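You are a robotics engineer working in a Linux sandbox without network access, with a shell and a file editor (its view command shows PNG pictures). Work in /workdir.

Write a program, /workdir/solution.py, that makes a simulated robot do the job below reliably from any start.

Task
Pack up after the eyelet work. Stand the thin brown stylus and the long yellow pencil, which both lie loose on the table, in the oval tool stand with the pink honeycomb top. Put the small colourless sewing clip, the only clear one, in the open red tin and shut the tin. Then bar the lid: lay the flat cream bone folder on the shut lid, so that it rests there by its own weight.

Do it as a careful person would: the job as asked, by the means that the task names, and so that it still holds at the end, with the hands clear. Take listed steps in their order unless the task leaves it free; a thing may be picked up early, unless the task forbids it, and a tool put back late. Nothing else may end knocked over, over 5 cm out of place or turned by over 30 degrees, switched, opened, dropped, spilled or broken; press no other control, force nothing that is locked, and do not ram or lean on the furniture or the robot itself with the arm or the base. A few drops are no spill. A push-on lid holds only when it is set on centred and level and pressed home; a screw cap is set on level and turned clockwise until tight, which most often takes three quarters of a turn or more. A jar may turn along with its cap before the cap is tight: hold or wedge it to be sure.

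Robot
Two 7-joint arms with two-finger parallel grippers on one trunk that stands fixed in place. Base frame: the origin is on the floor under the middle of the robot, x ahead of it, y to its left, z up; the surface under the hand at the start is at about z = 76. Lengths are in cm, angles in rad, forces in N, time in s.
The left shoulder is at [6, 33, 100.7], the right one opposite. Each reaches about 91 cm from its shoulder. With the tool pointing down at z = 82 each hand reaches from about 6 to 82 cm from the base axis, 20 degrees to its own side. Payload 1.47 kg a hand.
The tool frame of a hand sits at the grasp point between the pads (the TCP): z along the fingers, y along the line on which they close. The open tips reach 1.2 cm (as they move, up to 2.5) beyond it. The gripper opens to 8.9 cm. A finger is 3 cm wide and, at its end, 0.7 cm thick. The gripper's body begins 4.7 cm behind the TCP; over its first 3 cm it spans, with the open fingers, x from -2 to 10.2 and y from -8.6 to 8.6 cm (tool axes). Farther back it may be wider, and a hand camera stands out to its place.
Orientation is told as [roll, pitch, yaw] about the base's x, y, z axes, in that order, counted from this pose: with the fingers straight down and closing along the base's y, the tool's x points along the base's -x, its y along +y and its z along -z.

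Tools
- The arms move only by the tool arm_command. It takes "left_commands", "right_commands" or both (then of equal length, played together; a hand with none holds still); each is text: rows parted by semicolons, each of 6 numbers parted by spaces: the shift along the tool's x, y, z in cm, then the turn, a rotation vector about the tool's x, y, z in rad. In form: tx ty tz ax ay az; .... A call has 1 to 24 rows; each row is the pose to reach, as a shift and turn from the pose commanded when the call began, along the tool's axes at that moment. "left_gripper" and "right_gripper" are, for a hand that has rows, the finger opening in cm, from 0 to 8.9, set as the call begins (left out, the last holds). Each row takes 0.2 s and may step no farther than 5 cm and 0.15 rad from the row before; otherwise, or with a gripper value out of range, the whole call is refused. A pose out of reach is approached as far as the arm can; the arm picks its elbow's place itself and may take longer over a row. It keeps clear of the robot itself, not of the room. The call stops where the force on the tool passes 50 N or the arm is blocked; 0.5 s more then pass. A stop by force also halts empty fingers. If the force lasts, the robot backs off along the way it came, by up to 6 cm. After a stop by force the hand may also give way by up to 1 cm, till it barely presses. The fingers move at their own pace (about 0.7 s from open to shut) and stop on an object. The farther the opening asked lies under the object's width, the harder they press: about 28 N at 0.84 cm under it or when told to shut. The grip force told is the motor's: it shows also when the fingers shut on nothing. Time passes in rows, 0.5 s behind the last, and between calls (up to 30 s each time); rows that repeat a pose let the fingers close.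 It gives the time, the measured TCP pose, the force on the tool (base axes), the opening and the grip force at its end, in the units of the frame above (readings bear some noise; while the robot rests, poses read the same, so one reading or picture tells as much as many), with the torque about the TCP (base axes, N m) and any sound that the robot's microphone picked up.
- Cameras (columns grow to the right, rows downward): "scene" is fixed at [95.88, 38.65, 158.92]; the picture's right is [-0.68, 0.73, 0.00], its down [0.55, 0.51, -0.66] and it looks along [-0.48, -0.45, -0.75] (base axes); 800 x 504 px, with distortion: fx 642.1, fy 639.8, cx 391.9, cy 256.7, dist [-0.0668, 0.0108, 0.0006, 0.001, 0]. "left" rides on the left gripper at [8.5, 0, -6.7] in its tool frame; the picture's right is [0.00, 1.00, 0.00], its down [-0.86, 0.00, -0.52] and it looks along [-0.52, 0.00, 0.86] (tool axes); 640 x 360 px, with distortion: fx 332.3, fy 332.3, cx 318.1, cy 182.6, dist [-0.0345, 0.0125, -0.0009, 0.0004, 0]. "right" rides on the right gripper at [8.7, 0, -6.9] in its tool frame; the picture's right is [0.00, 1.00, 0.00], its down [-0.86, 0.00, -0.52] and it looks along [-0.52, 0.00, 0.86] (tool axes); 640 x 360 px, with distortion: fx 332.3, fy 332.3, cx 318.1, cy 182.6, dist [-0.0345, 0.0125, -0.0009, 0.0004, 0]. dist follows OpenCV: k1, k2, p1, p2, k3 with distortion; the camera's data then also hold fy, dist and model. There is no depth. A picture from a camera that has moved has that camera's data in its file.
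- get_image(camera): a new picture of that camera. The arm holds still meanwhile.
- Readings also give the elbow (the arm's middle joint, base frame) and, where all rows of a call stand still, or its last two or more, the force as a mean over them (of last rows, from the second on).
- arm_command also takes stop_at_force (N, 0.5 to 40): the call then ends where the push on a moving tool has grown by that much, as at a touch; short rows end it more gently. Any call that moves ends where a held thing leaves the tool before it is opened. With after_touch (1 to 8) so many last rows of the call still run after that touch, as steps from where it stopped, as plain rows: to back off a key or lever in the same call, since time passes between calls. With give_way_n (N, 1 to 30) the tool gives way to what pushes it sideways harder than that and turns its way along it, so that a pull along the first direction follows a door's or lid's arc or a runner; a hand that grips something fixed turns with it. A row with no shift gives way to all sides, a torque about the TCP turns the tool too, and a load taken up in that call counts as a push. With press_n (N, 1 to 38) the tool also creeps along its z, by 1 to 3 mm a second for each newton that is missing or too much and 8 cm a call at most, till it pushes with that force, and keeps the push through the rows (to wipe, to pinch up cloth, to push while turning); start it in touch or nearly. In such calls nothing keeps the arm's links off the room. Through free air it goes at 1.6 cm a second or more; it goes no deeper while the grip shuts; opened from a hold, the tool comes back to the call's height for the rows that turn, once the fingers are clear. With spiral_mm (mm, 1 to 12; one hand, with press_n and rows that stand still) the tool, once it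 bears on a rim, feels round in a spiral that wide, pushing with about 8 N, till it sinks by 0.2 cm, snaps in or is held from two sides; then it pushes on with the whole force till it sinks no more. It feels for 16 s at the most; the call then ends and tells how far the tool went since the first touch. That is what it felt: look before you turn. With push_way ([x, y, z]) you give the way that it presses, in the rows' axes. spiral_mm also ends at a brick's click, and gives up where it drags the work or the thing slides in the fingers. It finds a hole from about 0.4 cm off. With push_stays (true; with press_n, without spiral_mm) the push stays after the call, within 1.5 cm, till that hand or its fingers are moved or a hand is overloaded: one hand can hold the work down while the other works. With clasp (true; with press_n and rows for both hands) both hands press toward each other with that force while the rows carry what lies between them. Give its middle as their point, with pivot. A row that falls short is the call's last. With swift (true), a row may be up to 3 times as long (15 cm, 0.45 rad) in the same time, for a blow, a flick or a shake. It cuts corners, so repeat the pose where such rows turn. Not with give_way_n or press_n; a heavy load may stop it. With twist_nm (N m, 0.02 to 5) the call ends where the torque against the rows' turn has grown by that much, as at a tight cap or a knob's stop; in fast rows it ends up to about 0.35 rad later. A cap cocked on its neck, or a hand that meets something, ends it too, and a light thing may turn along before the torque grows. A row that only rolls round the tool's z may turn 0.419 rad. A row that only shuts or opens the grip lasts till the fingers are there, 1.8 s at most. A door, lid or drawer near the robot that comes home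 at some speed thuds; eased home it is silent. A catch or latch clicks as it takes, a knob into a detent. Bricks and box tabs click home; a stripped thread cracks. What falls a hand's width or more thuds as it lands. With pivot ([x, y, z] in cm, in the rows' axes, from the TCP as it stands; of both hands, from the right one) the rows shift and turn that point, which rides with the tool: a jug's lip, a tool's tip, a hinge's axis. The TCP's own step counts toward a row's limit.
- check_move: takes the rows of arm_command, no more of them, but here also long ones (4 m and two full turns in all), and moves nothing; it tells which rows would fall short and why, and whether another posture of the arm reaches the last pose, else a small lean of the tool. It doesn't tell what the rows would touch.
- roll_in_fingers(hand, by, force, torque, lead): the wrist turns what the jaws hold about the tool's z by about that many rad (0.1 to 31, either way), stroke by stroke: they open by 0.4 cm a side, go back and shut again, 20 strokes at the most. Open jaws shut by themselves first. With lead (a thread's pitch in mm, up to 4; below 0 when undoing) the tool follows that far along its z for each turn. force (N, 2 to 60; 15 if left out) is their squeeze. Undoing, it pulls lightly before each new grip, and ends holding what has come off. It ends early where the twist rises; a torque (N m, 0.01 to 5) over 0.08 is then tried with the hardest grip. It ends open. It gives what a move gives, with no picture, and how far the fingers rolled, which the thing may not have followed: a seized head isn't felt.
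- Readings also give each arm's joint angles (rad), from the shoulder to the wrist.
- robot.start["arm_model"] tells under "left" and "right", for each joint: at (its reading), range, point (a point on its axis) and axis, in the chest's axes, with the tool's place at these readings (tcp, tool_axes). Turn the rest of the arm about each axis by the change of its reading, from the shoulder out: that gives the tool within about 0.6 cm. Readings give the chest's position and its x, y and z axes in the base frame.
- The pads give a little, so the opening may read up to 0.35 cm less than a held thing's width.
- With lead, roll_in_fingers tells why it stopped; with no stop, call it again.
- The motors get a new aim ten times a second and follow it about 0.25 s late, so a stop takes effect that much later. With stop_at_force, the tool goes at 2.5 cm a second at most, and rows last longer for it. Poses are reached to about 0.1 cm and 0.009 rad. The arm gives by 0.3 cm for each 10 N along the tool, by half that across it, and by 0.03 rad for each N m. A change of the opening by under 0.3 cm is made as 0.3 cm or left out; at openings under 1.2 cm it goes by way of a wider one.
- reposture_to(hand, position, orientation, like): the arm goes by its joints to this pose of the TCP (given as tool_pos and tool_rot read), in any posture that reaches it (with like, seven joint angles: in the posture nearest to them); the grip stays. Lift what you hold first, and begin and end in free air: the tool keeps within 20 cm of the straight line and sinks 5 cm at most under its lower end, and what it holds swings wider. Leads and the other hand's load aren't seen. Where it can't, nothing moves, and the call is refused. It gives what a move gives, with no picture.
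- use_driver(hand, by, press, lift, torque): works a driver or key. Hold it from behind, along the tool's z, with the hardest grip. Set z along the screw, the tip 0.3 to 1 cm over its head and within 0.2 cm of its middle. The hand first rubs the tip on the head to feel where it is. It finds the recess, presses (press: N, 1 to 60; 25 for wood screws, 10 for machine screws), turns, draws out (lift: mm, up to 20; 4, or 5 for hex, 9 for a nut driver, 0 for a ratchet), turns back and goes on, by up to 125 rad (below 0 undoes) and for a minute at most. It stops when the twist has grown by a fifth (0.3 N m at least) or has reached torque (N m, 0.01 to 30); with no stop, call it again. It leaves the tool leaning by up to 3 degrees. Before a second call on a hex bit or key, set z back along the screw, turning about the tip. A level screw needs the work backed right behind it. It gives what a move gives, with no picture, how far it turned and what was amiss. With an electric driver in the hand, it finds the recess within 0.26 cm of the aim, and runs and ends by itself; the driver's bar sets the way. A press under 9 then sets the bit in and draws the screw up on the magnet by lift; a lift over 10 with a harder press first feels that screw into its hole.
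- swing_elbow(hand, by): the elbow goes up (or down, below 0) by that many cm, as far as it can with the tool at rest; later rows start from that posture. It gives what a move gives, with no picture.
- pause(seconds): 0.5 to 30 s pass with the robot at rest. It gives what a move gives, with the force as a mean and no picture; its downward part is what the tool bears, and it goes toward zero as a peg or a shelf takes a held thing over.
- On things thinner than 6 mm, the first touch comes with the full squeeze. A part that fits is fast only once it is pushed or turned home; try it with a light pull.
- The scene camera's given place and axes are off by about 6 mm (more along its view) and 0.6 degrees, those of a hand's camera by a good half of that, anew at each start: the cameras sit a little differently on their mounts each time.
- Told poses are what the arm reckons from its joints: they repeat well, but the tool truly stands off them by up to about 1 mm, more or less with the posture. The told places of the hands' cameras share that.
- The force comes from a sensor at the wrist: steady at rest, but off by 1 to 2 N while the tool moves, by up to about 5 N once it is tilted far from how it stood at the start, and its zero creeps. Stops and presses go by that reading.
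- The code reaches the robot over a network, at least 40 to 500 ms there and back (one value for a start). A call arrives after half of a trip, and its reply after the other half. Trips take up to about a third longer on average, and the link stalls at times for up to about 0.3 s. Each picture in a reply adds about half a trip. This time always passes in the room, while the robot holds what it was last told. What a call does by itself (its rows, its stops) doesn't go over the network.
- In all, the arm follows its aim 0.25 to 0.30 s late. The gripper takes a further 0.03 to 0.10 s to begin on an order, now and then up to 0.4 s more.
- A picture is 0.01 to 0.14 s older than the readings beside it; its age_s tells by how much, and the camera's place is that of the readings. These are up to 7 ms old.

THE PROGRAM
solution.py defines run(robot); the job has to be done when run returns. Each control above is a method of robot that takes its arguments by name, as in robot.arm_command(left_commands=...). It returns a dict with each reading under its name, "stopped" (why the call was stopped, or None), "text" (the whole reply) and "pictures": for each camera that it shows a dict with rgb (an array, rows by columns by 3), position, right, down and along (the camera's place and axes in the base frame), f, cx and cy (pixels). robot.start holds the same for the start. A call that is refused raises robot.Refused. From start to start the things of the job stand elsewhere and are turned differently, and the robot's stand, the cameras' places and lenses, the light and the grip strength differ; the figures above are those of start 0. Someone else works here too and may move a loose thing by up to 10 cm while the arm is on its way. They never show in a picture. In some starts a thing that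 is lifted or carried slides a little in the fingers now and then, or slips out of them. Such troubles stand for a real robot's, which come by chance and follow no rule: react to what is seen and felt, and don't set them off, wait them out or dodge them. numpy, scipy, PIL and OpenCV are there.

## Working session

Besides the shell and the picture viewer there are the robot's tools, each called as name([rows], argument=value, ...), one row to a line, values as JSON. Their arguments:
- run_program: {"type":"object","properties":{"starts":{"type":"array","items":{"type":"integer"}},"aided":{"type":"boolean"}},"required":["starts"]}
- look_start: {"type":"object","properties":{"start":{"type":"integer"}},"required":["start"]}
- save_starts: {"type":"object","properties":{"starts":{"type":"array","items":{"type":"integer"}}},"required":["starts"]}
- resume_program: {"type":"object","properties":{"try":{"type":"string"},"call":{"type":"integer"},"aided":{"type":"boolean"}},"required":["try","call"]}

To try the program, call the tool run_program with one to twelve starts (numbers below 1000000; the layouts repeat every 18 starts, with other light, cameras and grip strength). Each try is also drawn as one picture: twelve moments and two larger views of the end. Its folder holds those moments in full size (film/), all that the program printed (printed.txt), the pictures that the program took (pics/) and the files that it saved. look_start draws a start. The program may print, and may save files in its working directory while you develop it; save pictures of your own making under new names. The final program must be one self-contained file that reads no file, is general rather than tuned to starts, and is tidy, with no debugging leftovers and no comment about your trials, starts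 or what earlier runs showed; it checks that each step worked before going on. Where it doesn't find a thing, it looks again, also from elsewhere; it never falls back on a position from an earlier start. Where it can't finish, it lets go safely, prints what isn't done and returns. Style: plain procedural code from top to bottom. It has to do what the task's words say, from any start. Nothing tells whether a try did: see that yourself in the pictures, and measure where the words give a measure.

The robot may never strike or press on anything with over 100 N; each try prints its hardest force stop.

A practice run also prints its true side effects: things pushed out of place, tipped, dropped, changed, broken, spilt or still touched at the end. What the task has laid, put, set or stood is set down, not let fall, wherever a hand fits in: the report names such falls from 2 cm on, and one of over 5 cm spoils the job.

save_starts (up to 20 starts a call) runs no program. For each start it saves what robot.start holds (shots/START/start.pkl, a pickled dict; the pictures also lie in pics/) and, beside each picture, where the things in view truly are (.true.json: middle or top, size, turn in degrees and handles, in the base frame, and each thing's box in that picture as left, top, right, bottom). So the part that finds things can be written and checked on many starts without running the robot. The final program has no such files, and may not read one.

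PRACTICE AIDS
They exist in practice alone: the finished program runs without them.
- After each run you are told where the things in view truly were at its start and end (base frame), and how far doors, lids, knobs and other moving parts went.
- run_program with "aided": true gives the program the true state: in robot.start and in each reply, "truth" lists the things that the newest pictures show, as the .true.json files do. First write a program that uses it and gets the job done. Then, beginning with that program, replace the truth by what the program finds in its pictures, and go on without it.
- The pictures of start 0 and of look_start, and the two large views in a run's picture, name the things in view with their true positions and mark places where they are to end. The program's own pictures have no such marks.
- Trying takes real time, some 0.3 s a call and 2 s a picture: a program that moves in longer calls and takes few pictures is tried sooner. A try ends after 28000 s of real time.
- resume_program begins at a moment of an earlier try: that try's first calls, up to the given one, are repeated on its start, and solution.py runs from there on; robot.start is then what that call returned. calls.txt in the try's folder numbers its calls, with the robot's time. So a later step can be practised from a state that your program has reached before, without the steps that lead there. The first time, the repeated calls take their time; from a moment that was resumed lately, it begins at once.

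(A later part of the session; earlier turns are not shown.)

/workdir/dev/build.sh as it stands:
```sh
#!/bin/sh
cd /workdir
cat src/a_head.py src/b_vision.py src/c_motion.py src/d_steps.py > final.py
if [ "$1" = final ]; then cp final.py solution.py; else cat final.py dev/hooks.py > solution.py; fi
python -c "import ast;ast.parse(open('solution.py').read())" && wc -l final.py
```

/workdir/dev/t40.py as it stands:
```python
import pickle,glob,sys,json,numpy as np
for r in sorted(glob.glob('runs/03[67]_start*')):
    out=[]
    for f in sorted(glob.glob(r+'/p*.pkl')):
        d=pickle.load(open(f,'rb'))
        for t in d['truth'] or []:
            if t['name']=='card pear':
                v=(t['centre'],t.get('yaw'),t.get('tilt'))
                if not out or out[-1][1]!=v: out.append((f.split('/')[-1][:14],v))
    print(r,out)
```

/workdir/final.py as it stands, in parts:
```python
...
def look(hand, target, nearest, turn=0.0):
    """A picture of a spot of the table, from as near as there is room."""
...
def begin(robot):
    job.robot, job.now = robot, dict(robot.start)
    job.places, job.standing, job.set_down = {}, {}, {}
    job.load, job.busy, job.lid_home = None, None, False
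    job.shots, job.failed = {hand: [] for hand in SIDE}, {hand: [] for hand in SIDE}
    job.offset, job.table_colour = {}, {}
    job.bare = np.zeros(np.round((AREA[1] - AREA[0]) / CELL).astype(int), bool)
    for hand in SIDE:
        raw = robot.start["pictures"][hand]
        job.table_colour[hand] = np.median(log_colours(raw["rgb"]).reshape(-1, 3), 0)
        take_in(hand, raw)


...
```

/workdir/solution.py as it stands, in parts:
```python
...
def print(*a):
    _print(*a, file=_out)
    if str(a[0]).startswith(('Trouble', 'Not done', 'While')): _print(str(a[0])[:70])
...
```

View /tmp/v.png

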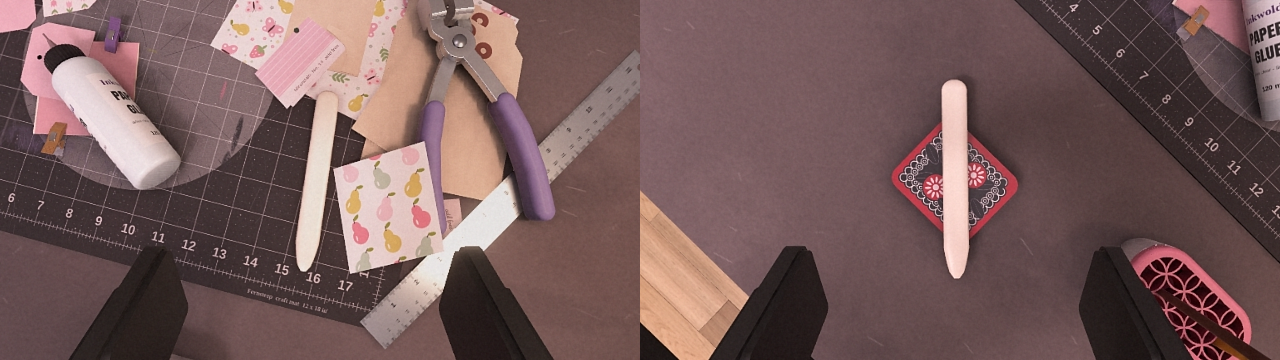

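```bash
cd /workdir; sed -i "s/card pear/pear card/" dev/t40.py; python dev/t40.py | cut -c1-330; for r in runs/03[67]_start*; do echo $r $(grep -A8 "plan ('[a-z]*', (np.float64([-0-9.]*)" $r/log.txt | grep -E "lay_folder/pinch/lower/move . 7|^ +plan|lower -?0" | cut -c1-130 | tr '\n' '|' | cut -c1-300); done
```

```text
runs/036_start139 [('p04_stand_rod-', ([82.5, -31.8, 77.6], 23.0, 22))]
runs/036_start140 [('p04_stand_rod-', ([67.5, -31.8, 77.6], 23.0, 22))]
runs/036_start141 [('p04_stand_rod-', ([77.5, -31.8, 77.6], 23.0, 22))]
runs/036_start143 [('p04_stand_rod-', ([67.5, -31.8, 77.6], 23.0, 22))]
runs/036_start145 [('p02_survey-loo', ([67.5, -16.8, 77.6], 23.0, 22))]
runs/036_start146 [('p02_survey-loo', ([72.5, -16.8, 77.6], 23.0, 22))]
runs/036_start147 [('p04_stand_rod-', ([67.5, -31.8, 77.6], 23.0, 22))]
runs/036_start148 [('p02_survey-loo', ([72.5, -11.8, 77.6], 23.0, 22))]
runs/036_start149 [('p02_survey-loo', ([77.5, -11.8, 77.6], 23.0, 22))]
runs/036_start151 [('p02_survey-loo', ([72.5, -26.8, 77.6], 23.0, 22))]
runs/036_start152 [('p02_survey-loo', ([67.5, -21.8, 77.6], 23.0, 22))]
runs/036_start154 [('p02_survey-loo', ([82.5, -16.8, 77.6], 23.0, 22))]
runs/037_start157 [('p04_stand_rod-', ([82.5, -31.8, 77.6], 23.0, 22))]
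runs/037_start159 [('p04_stand_rod-', ([77.5, -31.8, 77.6], 23.0, 22))]
runs/037_start162 [('p02_survey-loo', ([77.5, -21.8, 77.6], 23.0, 22))]
runs/037_start163 [('p02_survey-loo', ([67.5, -16.8, 77.6], 23.0, 22))]
runs/037_start167 [('p02_survey-loo', ([77.5, -11.8, 77.6], 23.0, 22))]
runs/037_start168 [('p02_survey-loo', ([72.5, -21.8, 77.6], 23.0, 22))]
runs/037_start171 [('p02_survey-loo', ([67.5, -16.8, 77.6], 23.0, 22))]
runs/037_start172 [('p02_survey-loo', ([82.5, -16.8, 77.6], 23.0, 22))]
runs/037_start173 [('p02_survey-loo', ([72.5, -21.8, 77.6], 23.0, 22)), ('p25_lay_folder', ([72.2, -20.9, 76.4], 17.0, 3))]
runs/037_start174 [('p04_stand_rod-', ([82.5, -31.8, 77.6], 23.0, 22))]
runs/037_start176 [('p04_stand_rod-', ([67.5, -31.8, 77.6], 23.0, 22))]
runs/037_start178 [('p02_survey-loo', ([72.5, -21.8, 77.6], 23.0, 22))]
runs/036_start139 plan ('right', (np.float64(4.0), 3.141592653589793, 0.45), array([59.86, -0.17, 3.14]))| 311.5 lay_folder/pinch/lower/move r 7 [ 79.26 -26.67 79.21 0.11 0.45 0.05] w 3.17 F [0.5, 0.3, 0.8] stopped in row | lower 0.09|
runs/036_start140 plan ('right', (np.float64(4.0), 3.141592653589793, 0.45), array([44.83, -0.07, 3.93]))| 311.6 lay_folder/pinch/lower/move r 7 [ 64.11 -26.54 79.09 0.11 0.45 0.04] w 3.15 F [0.2, -0.1, 0.3] stopped in row | lower -0.03|
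runs/036_start141 plan ('right', (np.float64(-4.0), 0, 0.45), array([54.82, -0.16, 6.28]))| 302.7 lay_folder/pinch/lower/move r 7 [ 74.43 -26.57 79.09 0.1 0.44 0.04] w 3.15 F [-0.1, -0.3, 0.5] stopped in row | lower -0.03|
runs/036_start143 plan ('right', (np.float64(4.0), 3.141592653589793, 0.45), array([44.88, 0.02, 3.92]))| 348.7 lay_folder/pinch/lower/move r 7 [ 64.28 -26.5 79.07 0.1 0.44 0.04] w 3.15 F [-0.3, 0.0, 1.1] stopped in row | lower -0.05|
runs/036_start145 plan ('left', (np.float64(-4.0), 0, 0.45), array([44.88, 15.06, 6.28]))| 337.5 lay_folder/pinch/lower/move l 7 [ 64.41 -11.69 79.1 0.11 0.45 0.04] w 3.16 F [0.2, -0.1, 0.8] stopped in row | lower -0.02|
runs/036_start146 plan ('right', (np.float64(-4.0), 0, 0.45), array([49.9 , 14.92, 7.07]))| 361.2 lay_folder/pinch/lower/move r 7 [ 69.57 -11.52 79.07 0.11 0.44 0.05] w 3.16 F [0.0, -0.1, -0.7] stopped in row | lower -0.05| plan ('left', (np.float64(0.0), 0, 0.15), array([50.02, 14.91, 6.28])
runs/036_start147 plan ('right', (np.float64(4.0), 3.141592653589793, 0.45), array([44.91, 0.09, 3.92]))| 309.6 lay_folder/pinch/lower/move r 7 [ 64.26 -26.63 79.06 0.1 0.45 0.05] w 3.15 F [0.7, -0.2, 0.1] stopped in row | lower -0.06|
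runs/036_start148 plan ('left', (np.float64(-4.0), 0, 0.45), array([49.91, 20.06, 6.28]))| 308.0 lay_folder/pinch/lower/move l 7 [69.26 -6.87 79.11 0.11 0.45 0.05] w 3.13 F [-0.2, 0.6, 0.3] stopped in row | lower -0.01|
runs/036_start149 plan ('right', (np.float64(-3.5), 0, 0.45), array([54.94, 19.82, 7.08]))| 343.5 lay_folder/pinch/lower/move r 7 [74.91 -6.61 79.06 0.1 0.45 0.04] w 3.15 F [-0.1, 0.0, 1.0] stopped in row | lower -0.06|
runs/036_start151 plan ('right', (np.float64(4.0), 3.141592653589793, 0.45), array([49.96, 4.82, 3.92]))| 307.0 lay_folder/pinch/lower/move r 7 [ 69.32 -21.51 79.07 0.11 0.45 0.05] w 3.15 F [-0.4, -0.5, 0.4] stopped in row | lower -0.05|
runs/036_start152 plan ('right', (np.float64(-4.0), 0, 0.45), array([44.67, 9.91, 7.07]))| 306.8 lay_folder/pinch/lower/move r 7 [ 64.4 -16.66 79.01 0.11 0.45 0.05] w 3.13 F [0.0, -0.3, 0.6] stopped in row | lower -0.11|
runs/036_start154 plan ('right', (np.float64(4.0), 3.141592653589793, 0.45), array([59.96, 14.96, 3.93]))| 312.5 lay_folder/pinch/lower/move r 7 [ 79.31 -11.63 79.09 0.1 0.45 0.04] w 3.15 F [0.7, 0.3, 0.8] stopped in row | lower -0.03|
runs/037_start157 plan ('right', (np.float64(-4.0), 0, 0.45), array([60.13, -0.08, 6.29]))| 351.9 lay_folder/pinch/lower/move r 7 [ 79.36 -26.53 79.07 0.1 0.45 0.04] w 3.12 F [0.4, 0.9, 1.1] stopped in row | lower -0.05|
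runs/037_start159 plan ('right', (np.float64(4.0), 3.141592653589793, 0.45), array([54.92, 0.04, 3.14]))| 324.0 lay_folder/pinch/lower/move r 7 [ 74.24 -26.32 79.06 0.1 0.45 0.04] w 3.15 F [0.0, 0.1, 0.1] stopped in row | lower -0.06|
runs/037_start162 plan ('right', (np.float64(4.0), 3.141592653589793, 0.45), array([55.02, 9.91, 3.92]))| 300.3 lay_folder/pinch/lower/move r 7 [ 74.2 -16.53 79.09 0.11 0.44 0.04] w 3.15 F [0.1, -0.4, 0.5] stopped in row | lower -0.03|
runs/037_start163 plan ('left', (np.float64(-4.0), 0, 0.45), array([45.11, 15.04, 6.28]))| 343.6 lay_folder/pinch/lower/move l 7 [ 64.44 -11.6 79.1 0.1 0.45 0.05] w 3.17 F [0.5, 0.1, 1.7] stopped in row | lower -0.02|
runs/037_start167 plan ('right', (np.float64(3.5), 3.141592653589793, 0.45), array([54.89, 20.02, 3.93]))| 314.0 lay_folder/pinch/lower/move r 7 [74.79 -6.65 78.95 0.1 0.45 0.05] w 3.16 F [-0.4, -0.2, 0.4] stopped in row | lower -0.17|
runs/037_start168 plan ('right', (np.float64(4.0), 3.141592653589793, 0.45), array([50.03, 10.05, 3.93]))| 293.8 lay_folder/pinch/lower/move r 7 [ 69.04 -16.56 79.09 0.1 0.45 0.05] w 3.16 F [0.8, 0.5, 0.4] stopped in row | lower -0.03|
runs/037_start171 plan ('left', (np.float64(-4.0), 0, 0.45), array([44.82, 14.97, 6.28]))| 306.0 lay_folder/pinch/lower/move l 7 [ 64.4 -11.54 79.08 0.11 0.45 0.05] w 3.16 F [-0.3, -0.1, 1.2] stopped in row | lower -0.04|
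runs/037_start172 plan ('right', (np.float64(4.0), 3.141592653589793, 0.45), array([59.93, 14.93, 3.91]))| lower 0.03| plan ('right', (np.float64(0.0), 3.141592653589793, 0.3), array([59.94, 14.73, 3.14]))| 338.0 lay_folder/pinch/lower/move r 7 [ 74.62 -12.38 79.1 0.08 0.3 0.02] w 3.16 F [-0
runs/037_start173 plan ('right', (np.float64(4.0), 3.141592653589793, 0.45), array([49.94, 9.86, 3.93]))| 302.7 lay_folder/pinch/lower/move r 7 [ 69.34 -16.58 79.08 0.1 0.45 0.05] w 3.17 F [0.2, -0.3, 0.5] stopped in row | lower -0.04|
runs/037_start174 plan ('right', (np.float64(4.0), 3.141592653589793, 0.45), array([59.98, -0.07, 3.15]))| lower 0.05|
runs/037_start176 plan ('right', (np.float64(4.0), 3.141592653589793, 0.45), array([44.71, -0.05, 3.93]))| 357.5 lay_folder/pinch/lower/move r 7 [ 64.23 -26.47 79.07 0.11 0.44 0.05] w 3.16 F [0.6, 0.1, 0.9] stopped in row | lower -0.05|
runs/037_start178 plan ('right', (np.float64(-4.0), 0, 0.45), array([49.96, 9.93, 7.06]))| lower 0.05|
```

```bash
cd /workdir; cat final.py > solution.py; cat >> solution.py <<'E'


def run(robot):
    begin(robot)
    r = robot.start
    look("right", np.array([75.0, -20.0]), 30)
    r = robot.get_image(camera="right")
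    for t in r["truth"]:
        print(t["name"], t["centre"], t.get("yaw"), t.get("tilt"))
E
sed -i 's/        raw = robot.start\["pictures"\]\[hand\]/        raw = robot.get_image(camera=hand)["pictures"][hand]/' solution.py; grep -n "raw = robot" solution.py; cat dev/x8.py | head -70; cat dev/x8b.py
```

```text
1183:        raw = robot.get_image(camera=hand)["pictures"][hand]

import pickle, sys, time
np.set_printoptions(precision=2, suppress=True, linewidth=200)
LAST = {}
EV = []
def state(r):
    s = {}
    for t in r.get('truth') or []:
        if t['centre'][0] > FOLDER[0] - 9 and t['centre'][1] < FOLDER[1] + 12 and 'yaw' in t:
            s[(t['name'], tuple(t['size']))] = np.r_[t['centre'], t['yaw'], t['tilt']]
    return s
def report(tag, r):
    o = []
    for key, v in state(r).items():
        d = v - LAST.setdefault(key, v)
        d[3] = (d[3] + 90) % 180 - 90
        if key[0][:4] != 'bone' and (np.abs(d[:3]).max() > 0.15 or np.abs(d[3:]).max() > 2.5):
            o.append('%s%s' % (key[0][:6], np.round(d, 1).tolist())); LAST[key] = v
        if key[0][:4] == 'bone': LAST[key] = v
    if 'thud' in r.get('text', ''): o.append('THUD')
    if o: EV.append('<%s: %s>' % (tag, ' '.join(o)))
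_command = command
def command(hand, rows, opening=None, guard=None, press=None):
    try: return _command(hand, rows, opening, guard, press)
    finally: report('%d/%s' % (len(rows), opening), job.now)
def setup(robot):
    job.robot, job.now = robot, dict(robot.start)
    job.places, job.standing, job.set_down = {'folder': FOLDER}, {}, {}
    job.load, job.busy, job.lid_home, job.attempt = None, 'right', False, 0
    job.bare = np.ones(np.round((AREA[1] - AREA[0]) / CELL).astype(int), bool); note_bare(job.bare)
    report('start', robot.start)
def folder_now():
    v = [v for k, v in LAST.items() if k[0][:4] == 'bone'][0]
    return np.r_[v[:2], np.radians(v[3]) % (2 * np.pi)]
def cycles(offs, along, tilt, lift, steps, gap=GAP, up=0):
    t0 = time.time(); print('tilt', tilt, 'along', along, 'lift', lift, steps)
    for k, off in enumerate(offs):
        f = folder_now()
        f[:2] += off * heading(f[2] + np.pi / 2)
        pose = pinch_pose('right', f, (along, np.pi, tilt), TABLE + 0.2)
        move('right', pose + UP * 1.0, opening=1.85 + gap)
        move('right', pose - UP * 0.7, guard=2, step=0.25)
        z = pose_of('right')[2] - pose[2]
        if lift: move('right', pose_of('right') + UP * lift)
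        z2 = pose_of('right')[2] - pose[2]
        fs = []
        try:
            for w in steps:
                set_opening('right', w); fs.append(job.now['right_wrist_force'][2])
            w = job.now['right_width']; fs.append([v for kk, v in LAST.items() if kk[0][:4] == 'bone'][0][[2, 4]].tolist())
            if up:
                here = pose_of('right')
                move('right', here + UP * up, step=0.5); w = (w, [v for kk, v in LAST.items() if kk[0][:4] == 'bone'][0][[2, 4]].tolist())
                move('right', here - UP * 0.3, step=0.25, guard=2)
        except Trouble as e: w = str(e)[-60:]
        set_opening('right', 1.85 + gap)
        print(k, 'off %.2f z %.2f %.2f' % (off, z, z2), fs, w, ' '.join(EV))
        bad = 'THUD' in ' '.join(EV); EV.clear()
        if bad: return False
        move('right', pose_of('right') + UP * 1.0)
    print('real', round(time.time() - t0)); return True
FOLDER = np.array([68.6, -26.1, 3.24])
def fol():
    return [v for kk, v in LAST.items() if kk[0][:4] == 'bone'][0].tolist()
def run(robot):
    setup(robot)
    here = pose_of('right')
    move('right', here + UP * 2)
    for n, w in ((1, 8.9), (3, 0), (3, 8.9), (1, 0), (1, 3.15), (3, 0), (3, 3.15)):
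        t = job.now['t']; rows = [np.zeros(6), [0, 0, -0.3, 0, 0, 0], [0, 0, 0, 0, 0, 0]][:n]
        command('right', rows, w); print(n, w, round(job.now['t'] - t, 2), job.now['right_width'], end=' | ')
    pose = pinch_pose('right', FOLDER, (3.7, np.pi, 0.3), TABLE + 0.2)
    move('right', pose + UP * 1.0, opening=3.15)
    move('right', pose - UP * 0.7, guard=2, step=0.25)
    here = pose_of('right'); t = job.now['t']; t0 = time.time()
    away = np.r_[4 * heading(FOLDER[2]), 0, 0, 0, 0]
    move('right', here, here, here + UP * 0.6, here + away + UP * 1.2, opening=0, step=0.7)
    print(job.now['t'] - t, time.time() - t0, job.now['right_width'], fol(), EV)
```

resume_program(try="037_start173", call=158, aided=true)

```text
start 173: the program ran to its end; ended at 339 s after 5 calls; force stops 0; side effects: card pear was pushed out of place; picture: runs/038_start173/film.png
truly, at the start (base frame, cm): pencil middle [37.5, -21.8, 76.4], turned -90.0 degrees; tool stand middle [55.0, -8.0, 77.7], turned -90.0 degrees; embossing stylus middle [36.0, -0.9, 76.3], turned -90.0 degrees; sewing clip middle [51.0, 22.0, 76.3], turned -90.0 degrees; eyelet tin middle [50.0, 10.0, 76.5], turned -90.0 degrees; tin lid middle [50.0, 15.4, 80.4], turned to 115.0 degrees (shut 0.0, open 115.0); bone folder middle [73.6, -16.1, 76.5], turned -174.0 degrees; clip jaw middle [51.0, 21.8, 76.6], turned to -0.0 degrees (shut 0.0, open 32.0); eyelet middle [50.0, 12.2, 76.3], turned -53.0 degrees; eyelet middle [48.8, 10.0, 76.3], turned -53.0 degrees; eyelet middle [50.9, 11.1, 76.3], turned -53.0 degrees; eyelet middle [50.3, 7.8, 76.3], turned -53.0 degrees; eyelet middle [50.7, 8.9, 76.3], turned -53.0 degrees; pear card middle [72.5, -21.8, 77.6], turned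 23.0 degrees; plain gift tag middle [63.3, 36.5, 76.0], turned 121.0 degrees; glue bottle middle [75.1, 1.4, 78.2], turned 146.0 degrees
truly, at the end (base frame, cm): pencil middle [55.0, -10.9, 83.9], turned 165.0 degrees; tool stand middle [55.0, -8.0, 77.7], turned -90.0 degrees; embossing stylus middle [54.2, -5.4, 82.9], turned 167.0 degrees; eyelet tin middle [50.0, 9.9, 76.5], turned -90.0 degrees; tin lid middle [50.0, 9.9, 77.2], turned to 1.1 degrees (shut 0.0, open 115.0); bone folder middle [50.2, 10.0, 77.6], turned -135.0 degrees; pear card middle [72.2, -20.9, 76.4], turned 17.0 degrees; offcut card middle [72.9, -27.1, 76.0], turned 19.0 degrees; punch pliers middle [81.2, -25.0, 77.7], turned 21.0 degrees; pliers handle middle [81.4, -29.4, 77.5], turned to -0.0 degrees (shut 0.0, open 8.0); ruler middle [76.6, -32.1, 76.2], turned -33.0 degrees; luggage tag middle [82.5, -22.8, 76.3], turned 178.0 degrees; luggage tag middle [81.9, -27.3, 76.4], turned 180.0 degrees; luggage tag middle [83.6, -23.4, 76.5], turned 158.0 degrees; luggage tag middle [84.8, -23.2, 76.5], turned 174.0 degrees; offcut card middle [82.7, -12.9, 76.3], turned 154.0 degrees
truly, parts that move: tin lid turns from 0 (shut) to 115 (open) degrees: 115 at the start, 0.1 to 115 on the way, 1.1 at the end; clip jaw turns from 0 (shut) to 32 (open) degrees: -0 at the start, -0 to 2 on the way, 2 at the end; tag end turns from 0 (shut) to 80 (open) degrees: 0 at the start, 0 to 0 on the way, 0 at the end; clip jaw turns from 0 (shut) to 32 (open) degrees: -0 at the start, -0 to -0 on the way, -0 at the end; clip jaw turns from 0 (shut) to 32 (open) degrees: 2 at the start, 2 to 2 on the way, 2 at the end; tag end turns from 0 (shut) to 80 (open) degrees: 0 at the start, 0 to 0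 on the way, 0 at the end; tag end turns from 0 (shut) to 80 (open) degrees: 0 at the start, 0 to 0 on the way, 0 at the end; booklet cover turns from 0 (shut) to 178 (open) degrees: -0 at the start, -0 to -0 on the way, -0 at the end
pencil [55.0, -10.9, 83.9] 165.0 4
tool stand [55.0, -8.0, 77.7] -90.0 0
embossing stylus [54.2, -5.4, 82.9] 167.0 6
sewing clip [52.4, 8.3, 76.7] -83.0 13
eyelet tin [50.0, 9.9, 76.5] -90.0 0
tin lid [50.0, 9.9, 77.2] None None
bone folder [50.2, 10.0, 77.6] -135.0 1
pear card [72.2, -20.9, 76.4] 17.0 3
offcut card [72.9, -27.1, 76.0] 19.0 0
punch pliers [81.2, -25.0, 77.7] 21.0 3
pliers handle [81.4, -29.4, 77.5] None None
ruler [76.6, -32.1, 76.2] -33.0 1
luggage tag [82.5, -22.8, 76.3] 178.0 2
luggage tag [81.9, -27.3, 76.4] 180.0 4
luggage tag [83.6, -23.4, 76.5] 158.0 2
luggage tag [84.8, -23.2, 76.5] 174.0 2
```

```bash
cd /workdir; ls runs/038_start173/pics | tail -4; python - <<'E'
import cv2,numpy as np,glob
f=sorted(glob.glob('/workdir/runs/038_start173/pics/*_right.png'))[-1]
a=[cv2.imread('/workdir/runs/037_start173/pics/168_right.png'),cv2.imread(f)]
cv2.imwrite('/tmp/v.png',np.vstack([cv2.resize(x,None,fx=1.6,fy=1.6,interpolation=cv2.INTER_CUBIC) for x in a]))
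E
```

```text
196_right.json
196_right.png
197_right.json
197_right.png
```

View /tmp/v.png

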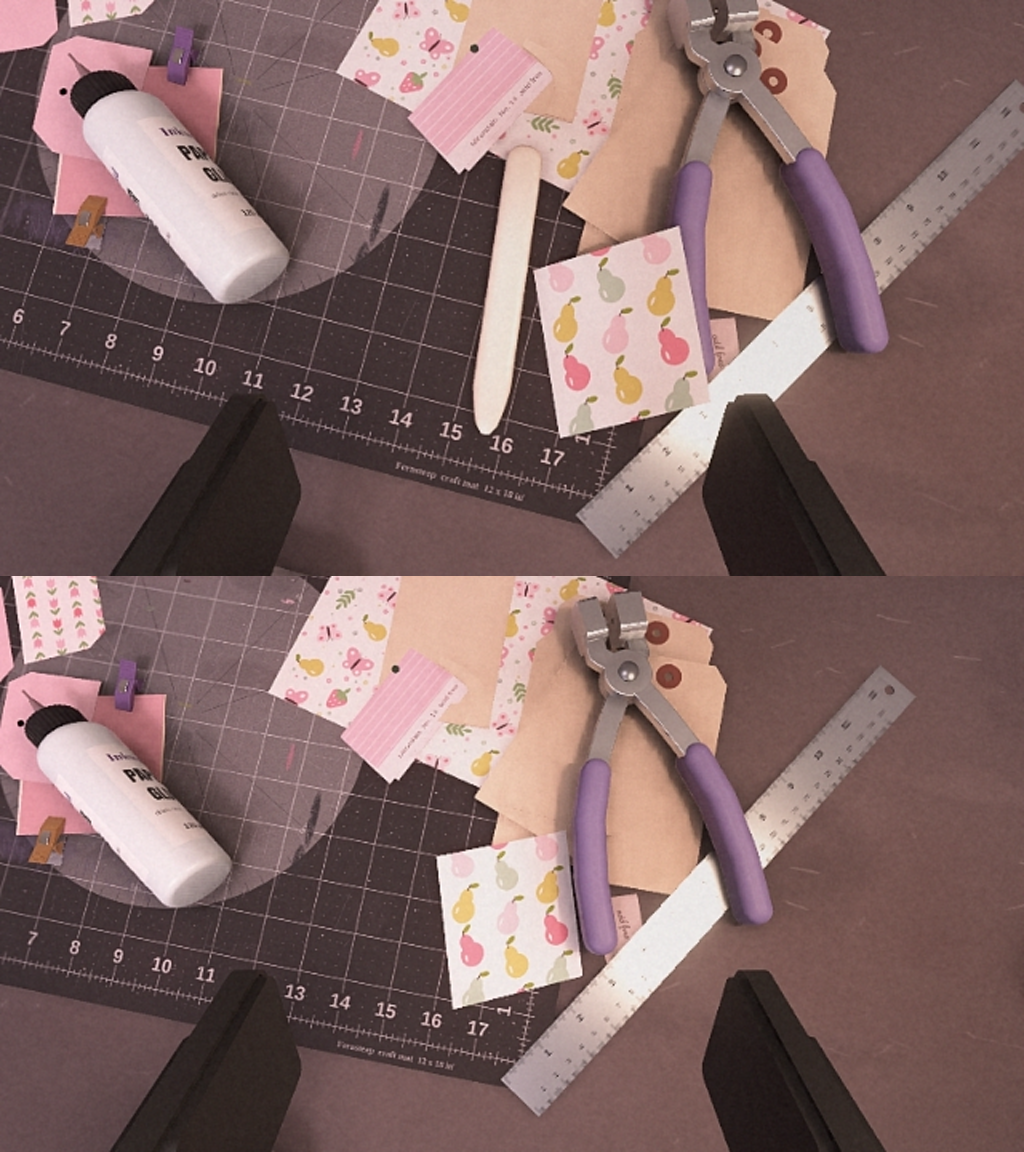

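```bash
cd /workdir; dev/build.sh final; cmp final.py solution.py; python -m pyflakes solution.py 2>&1 | head; awk 'length>135' solution.py | wc -l
```

```text
1220 final.py
python3.13: No module named pyflakes
2
```

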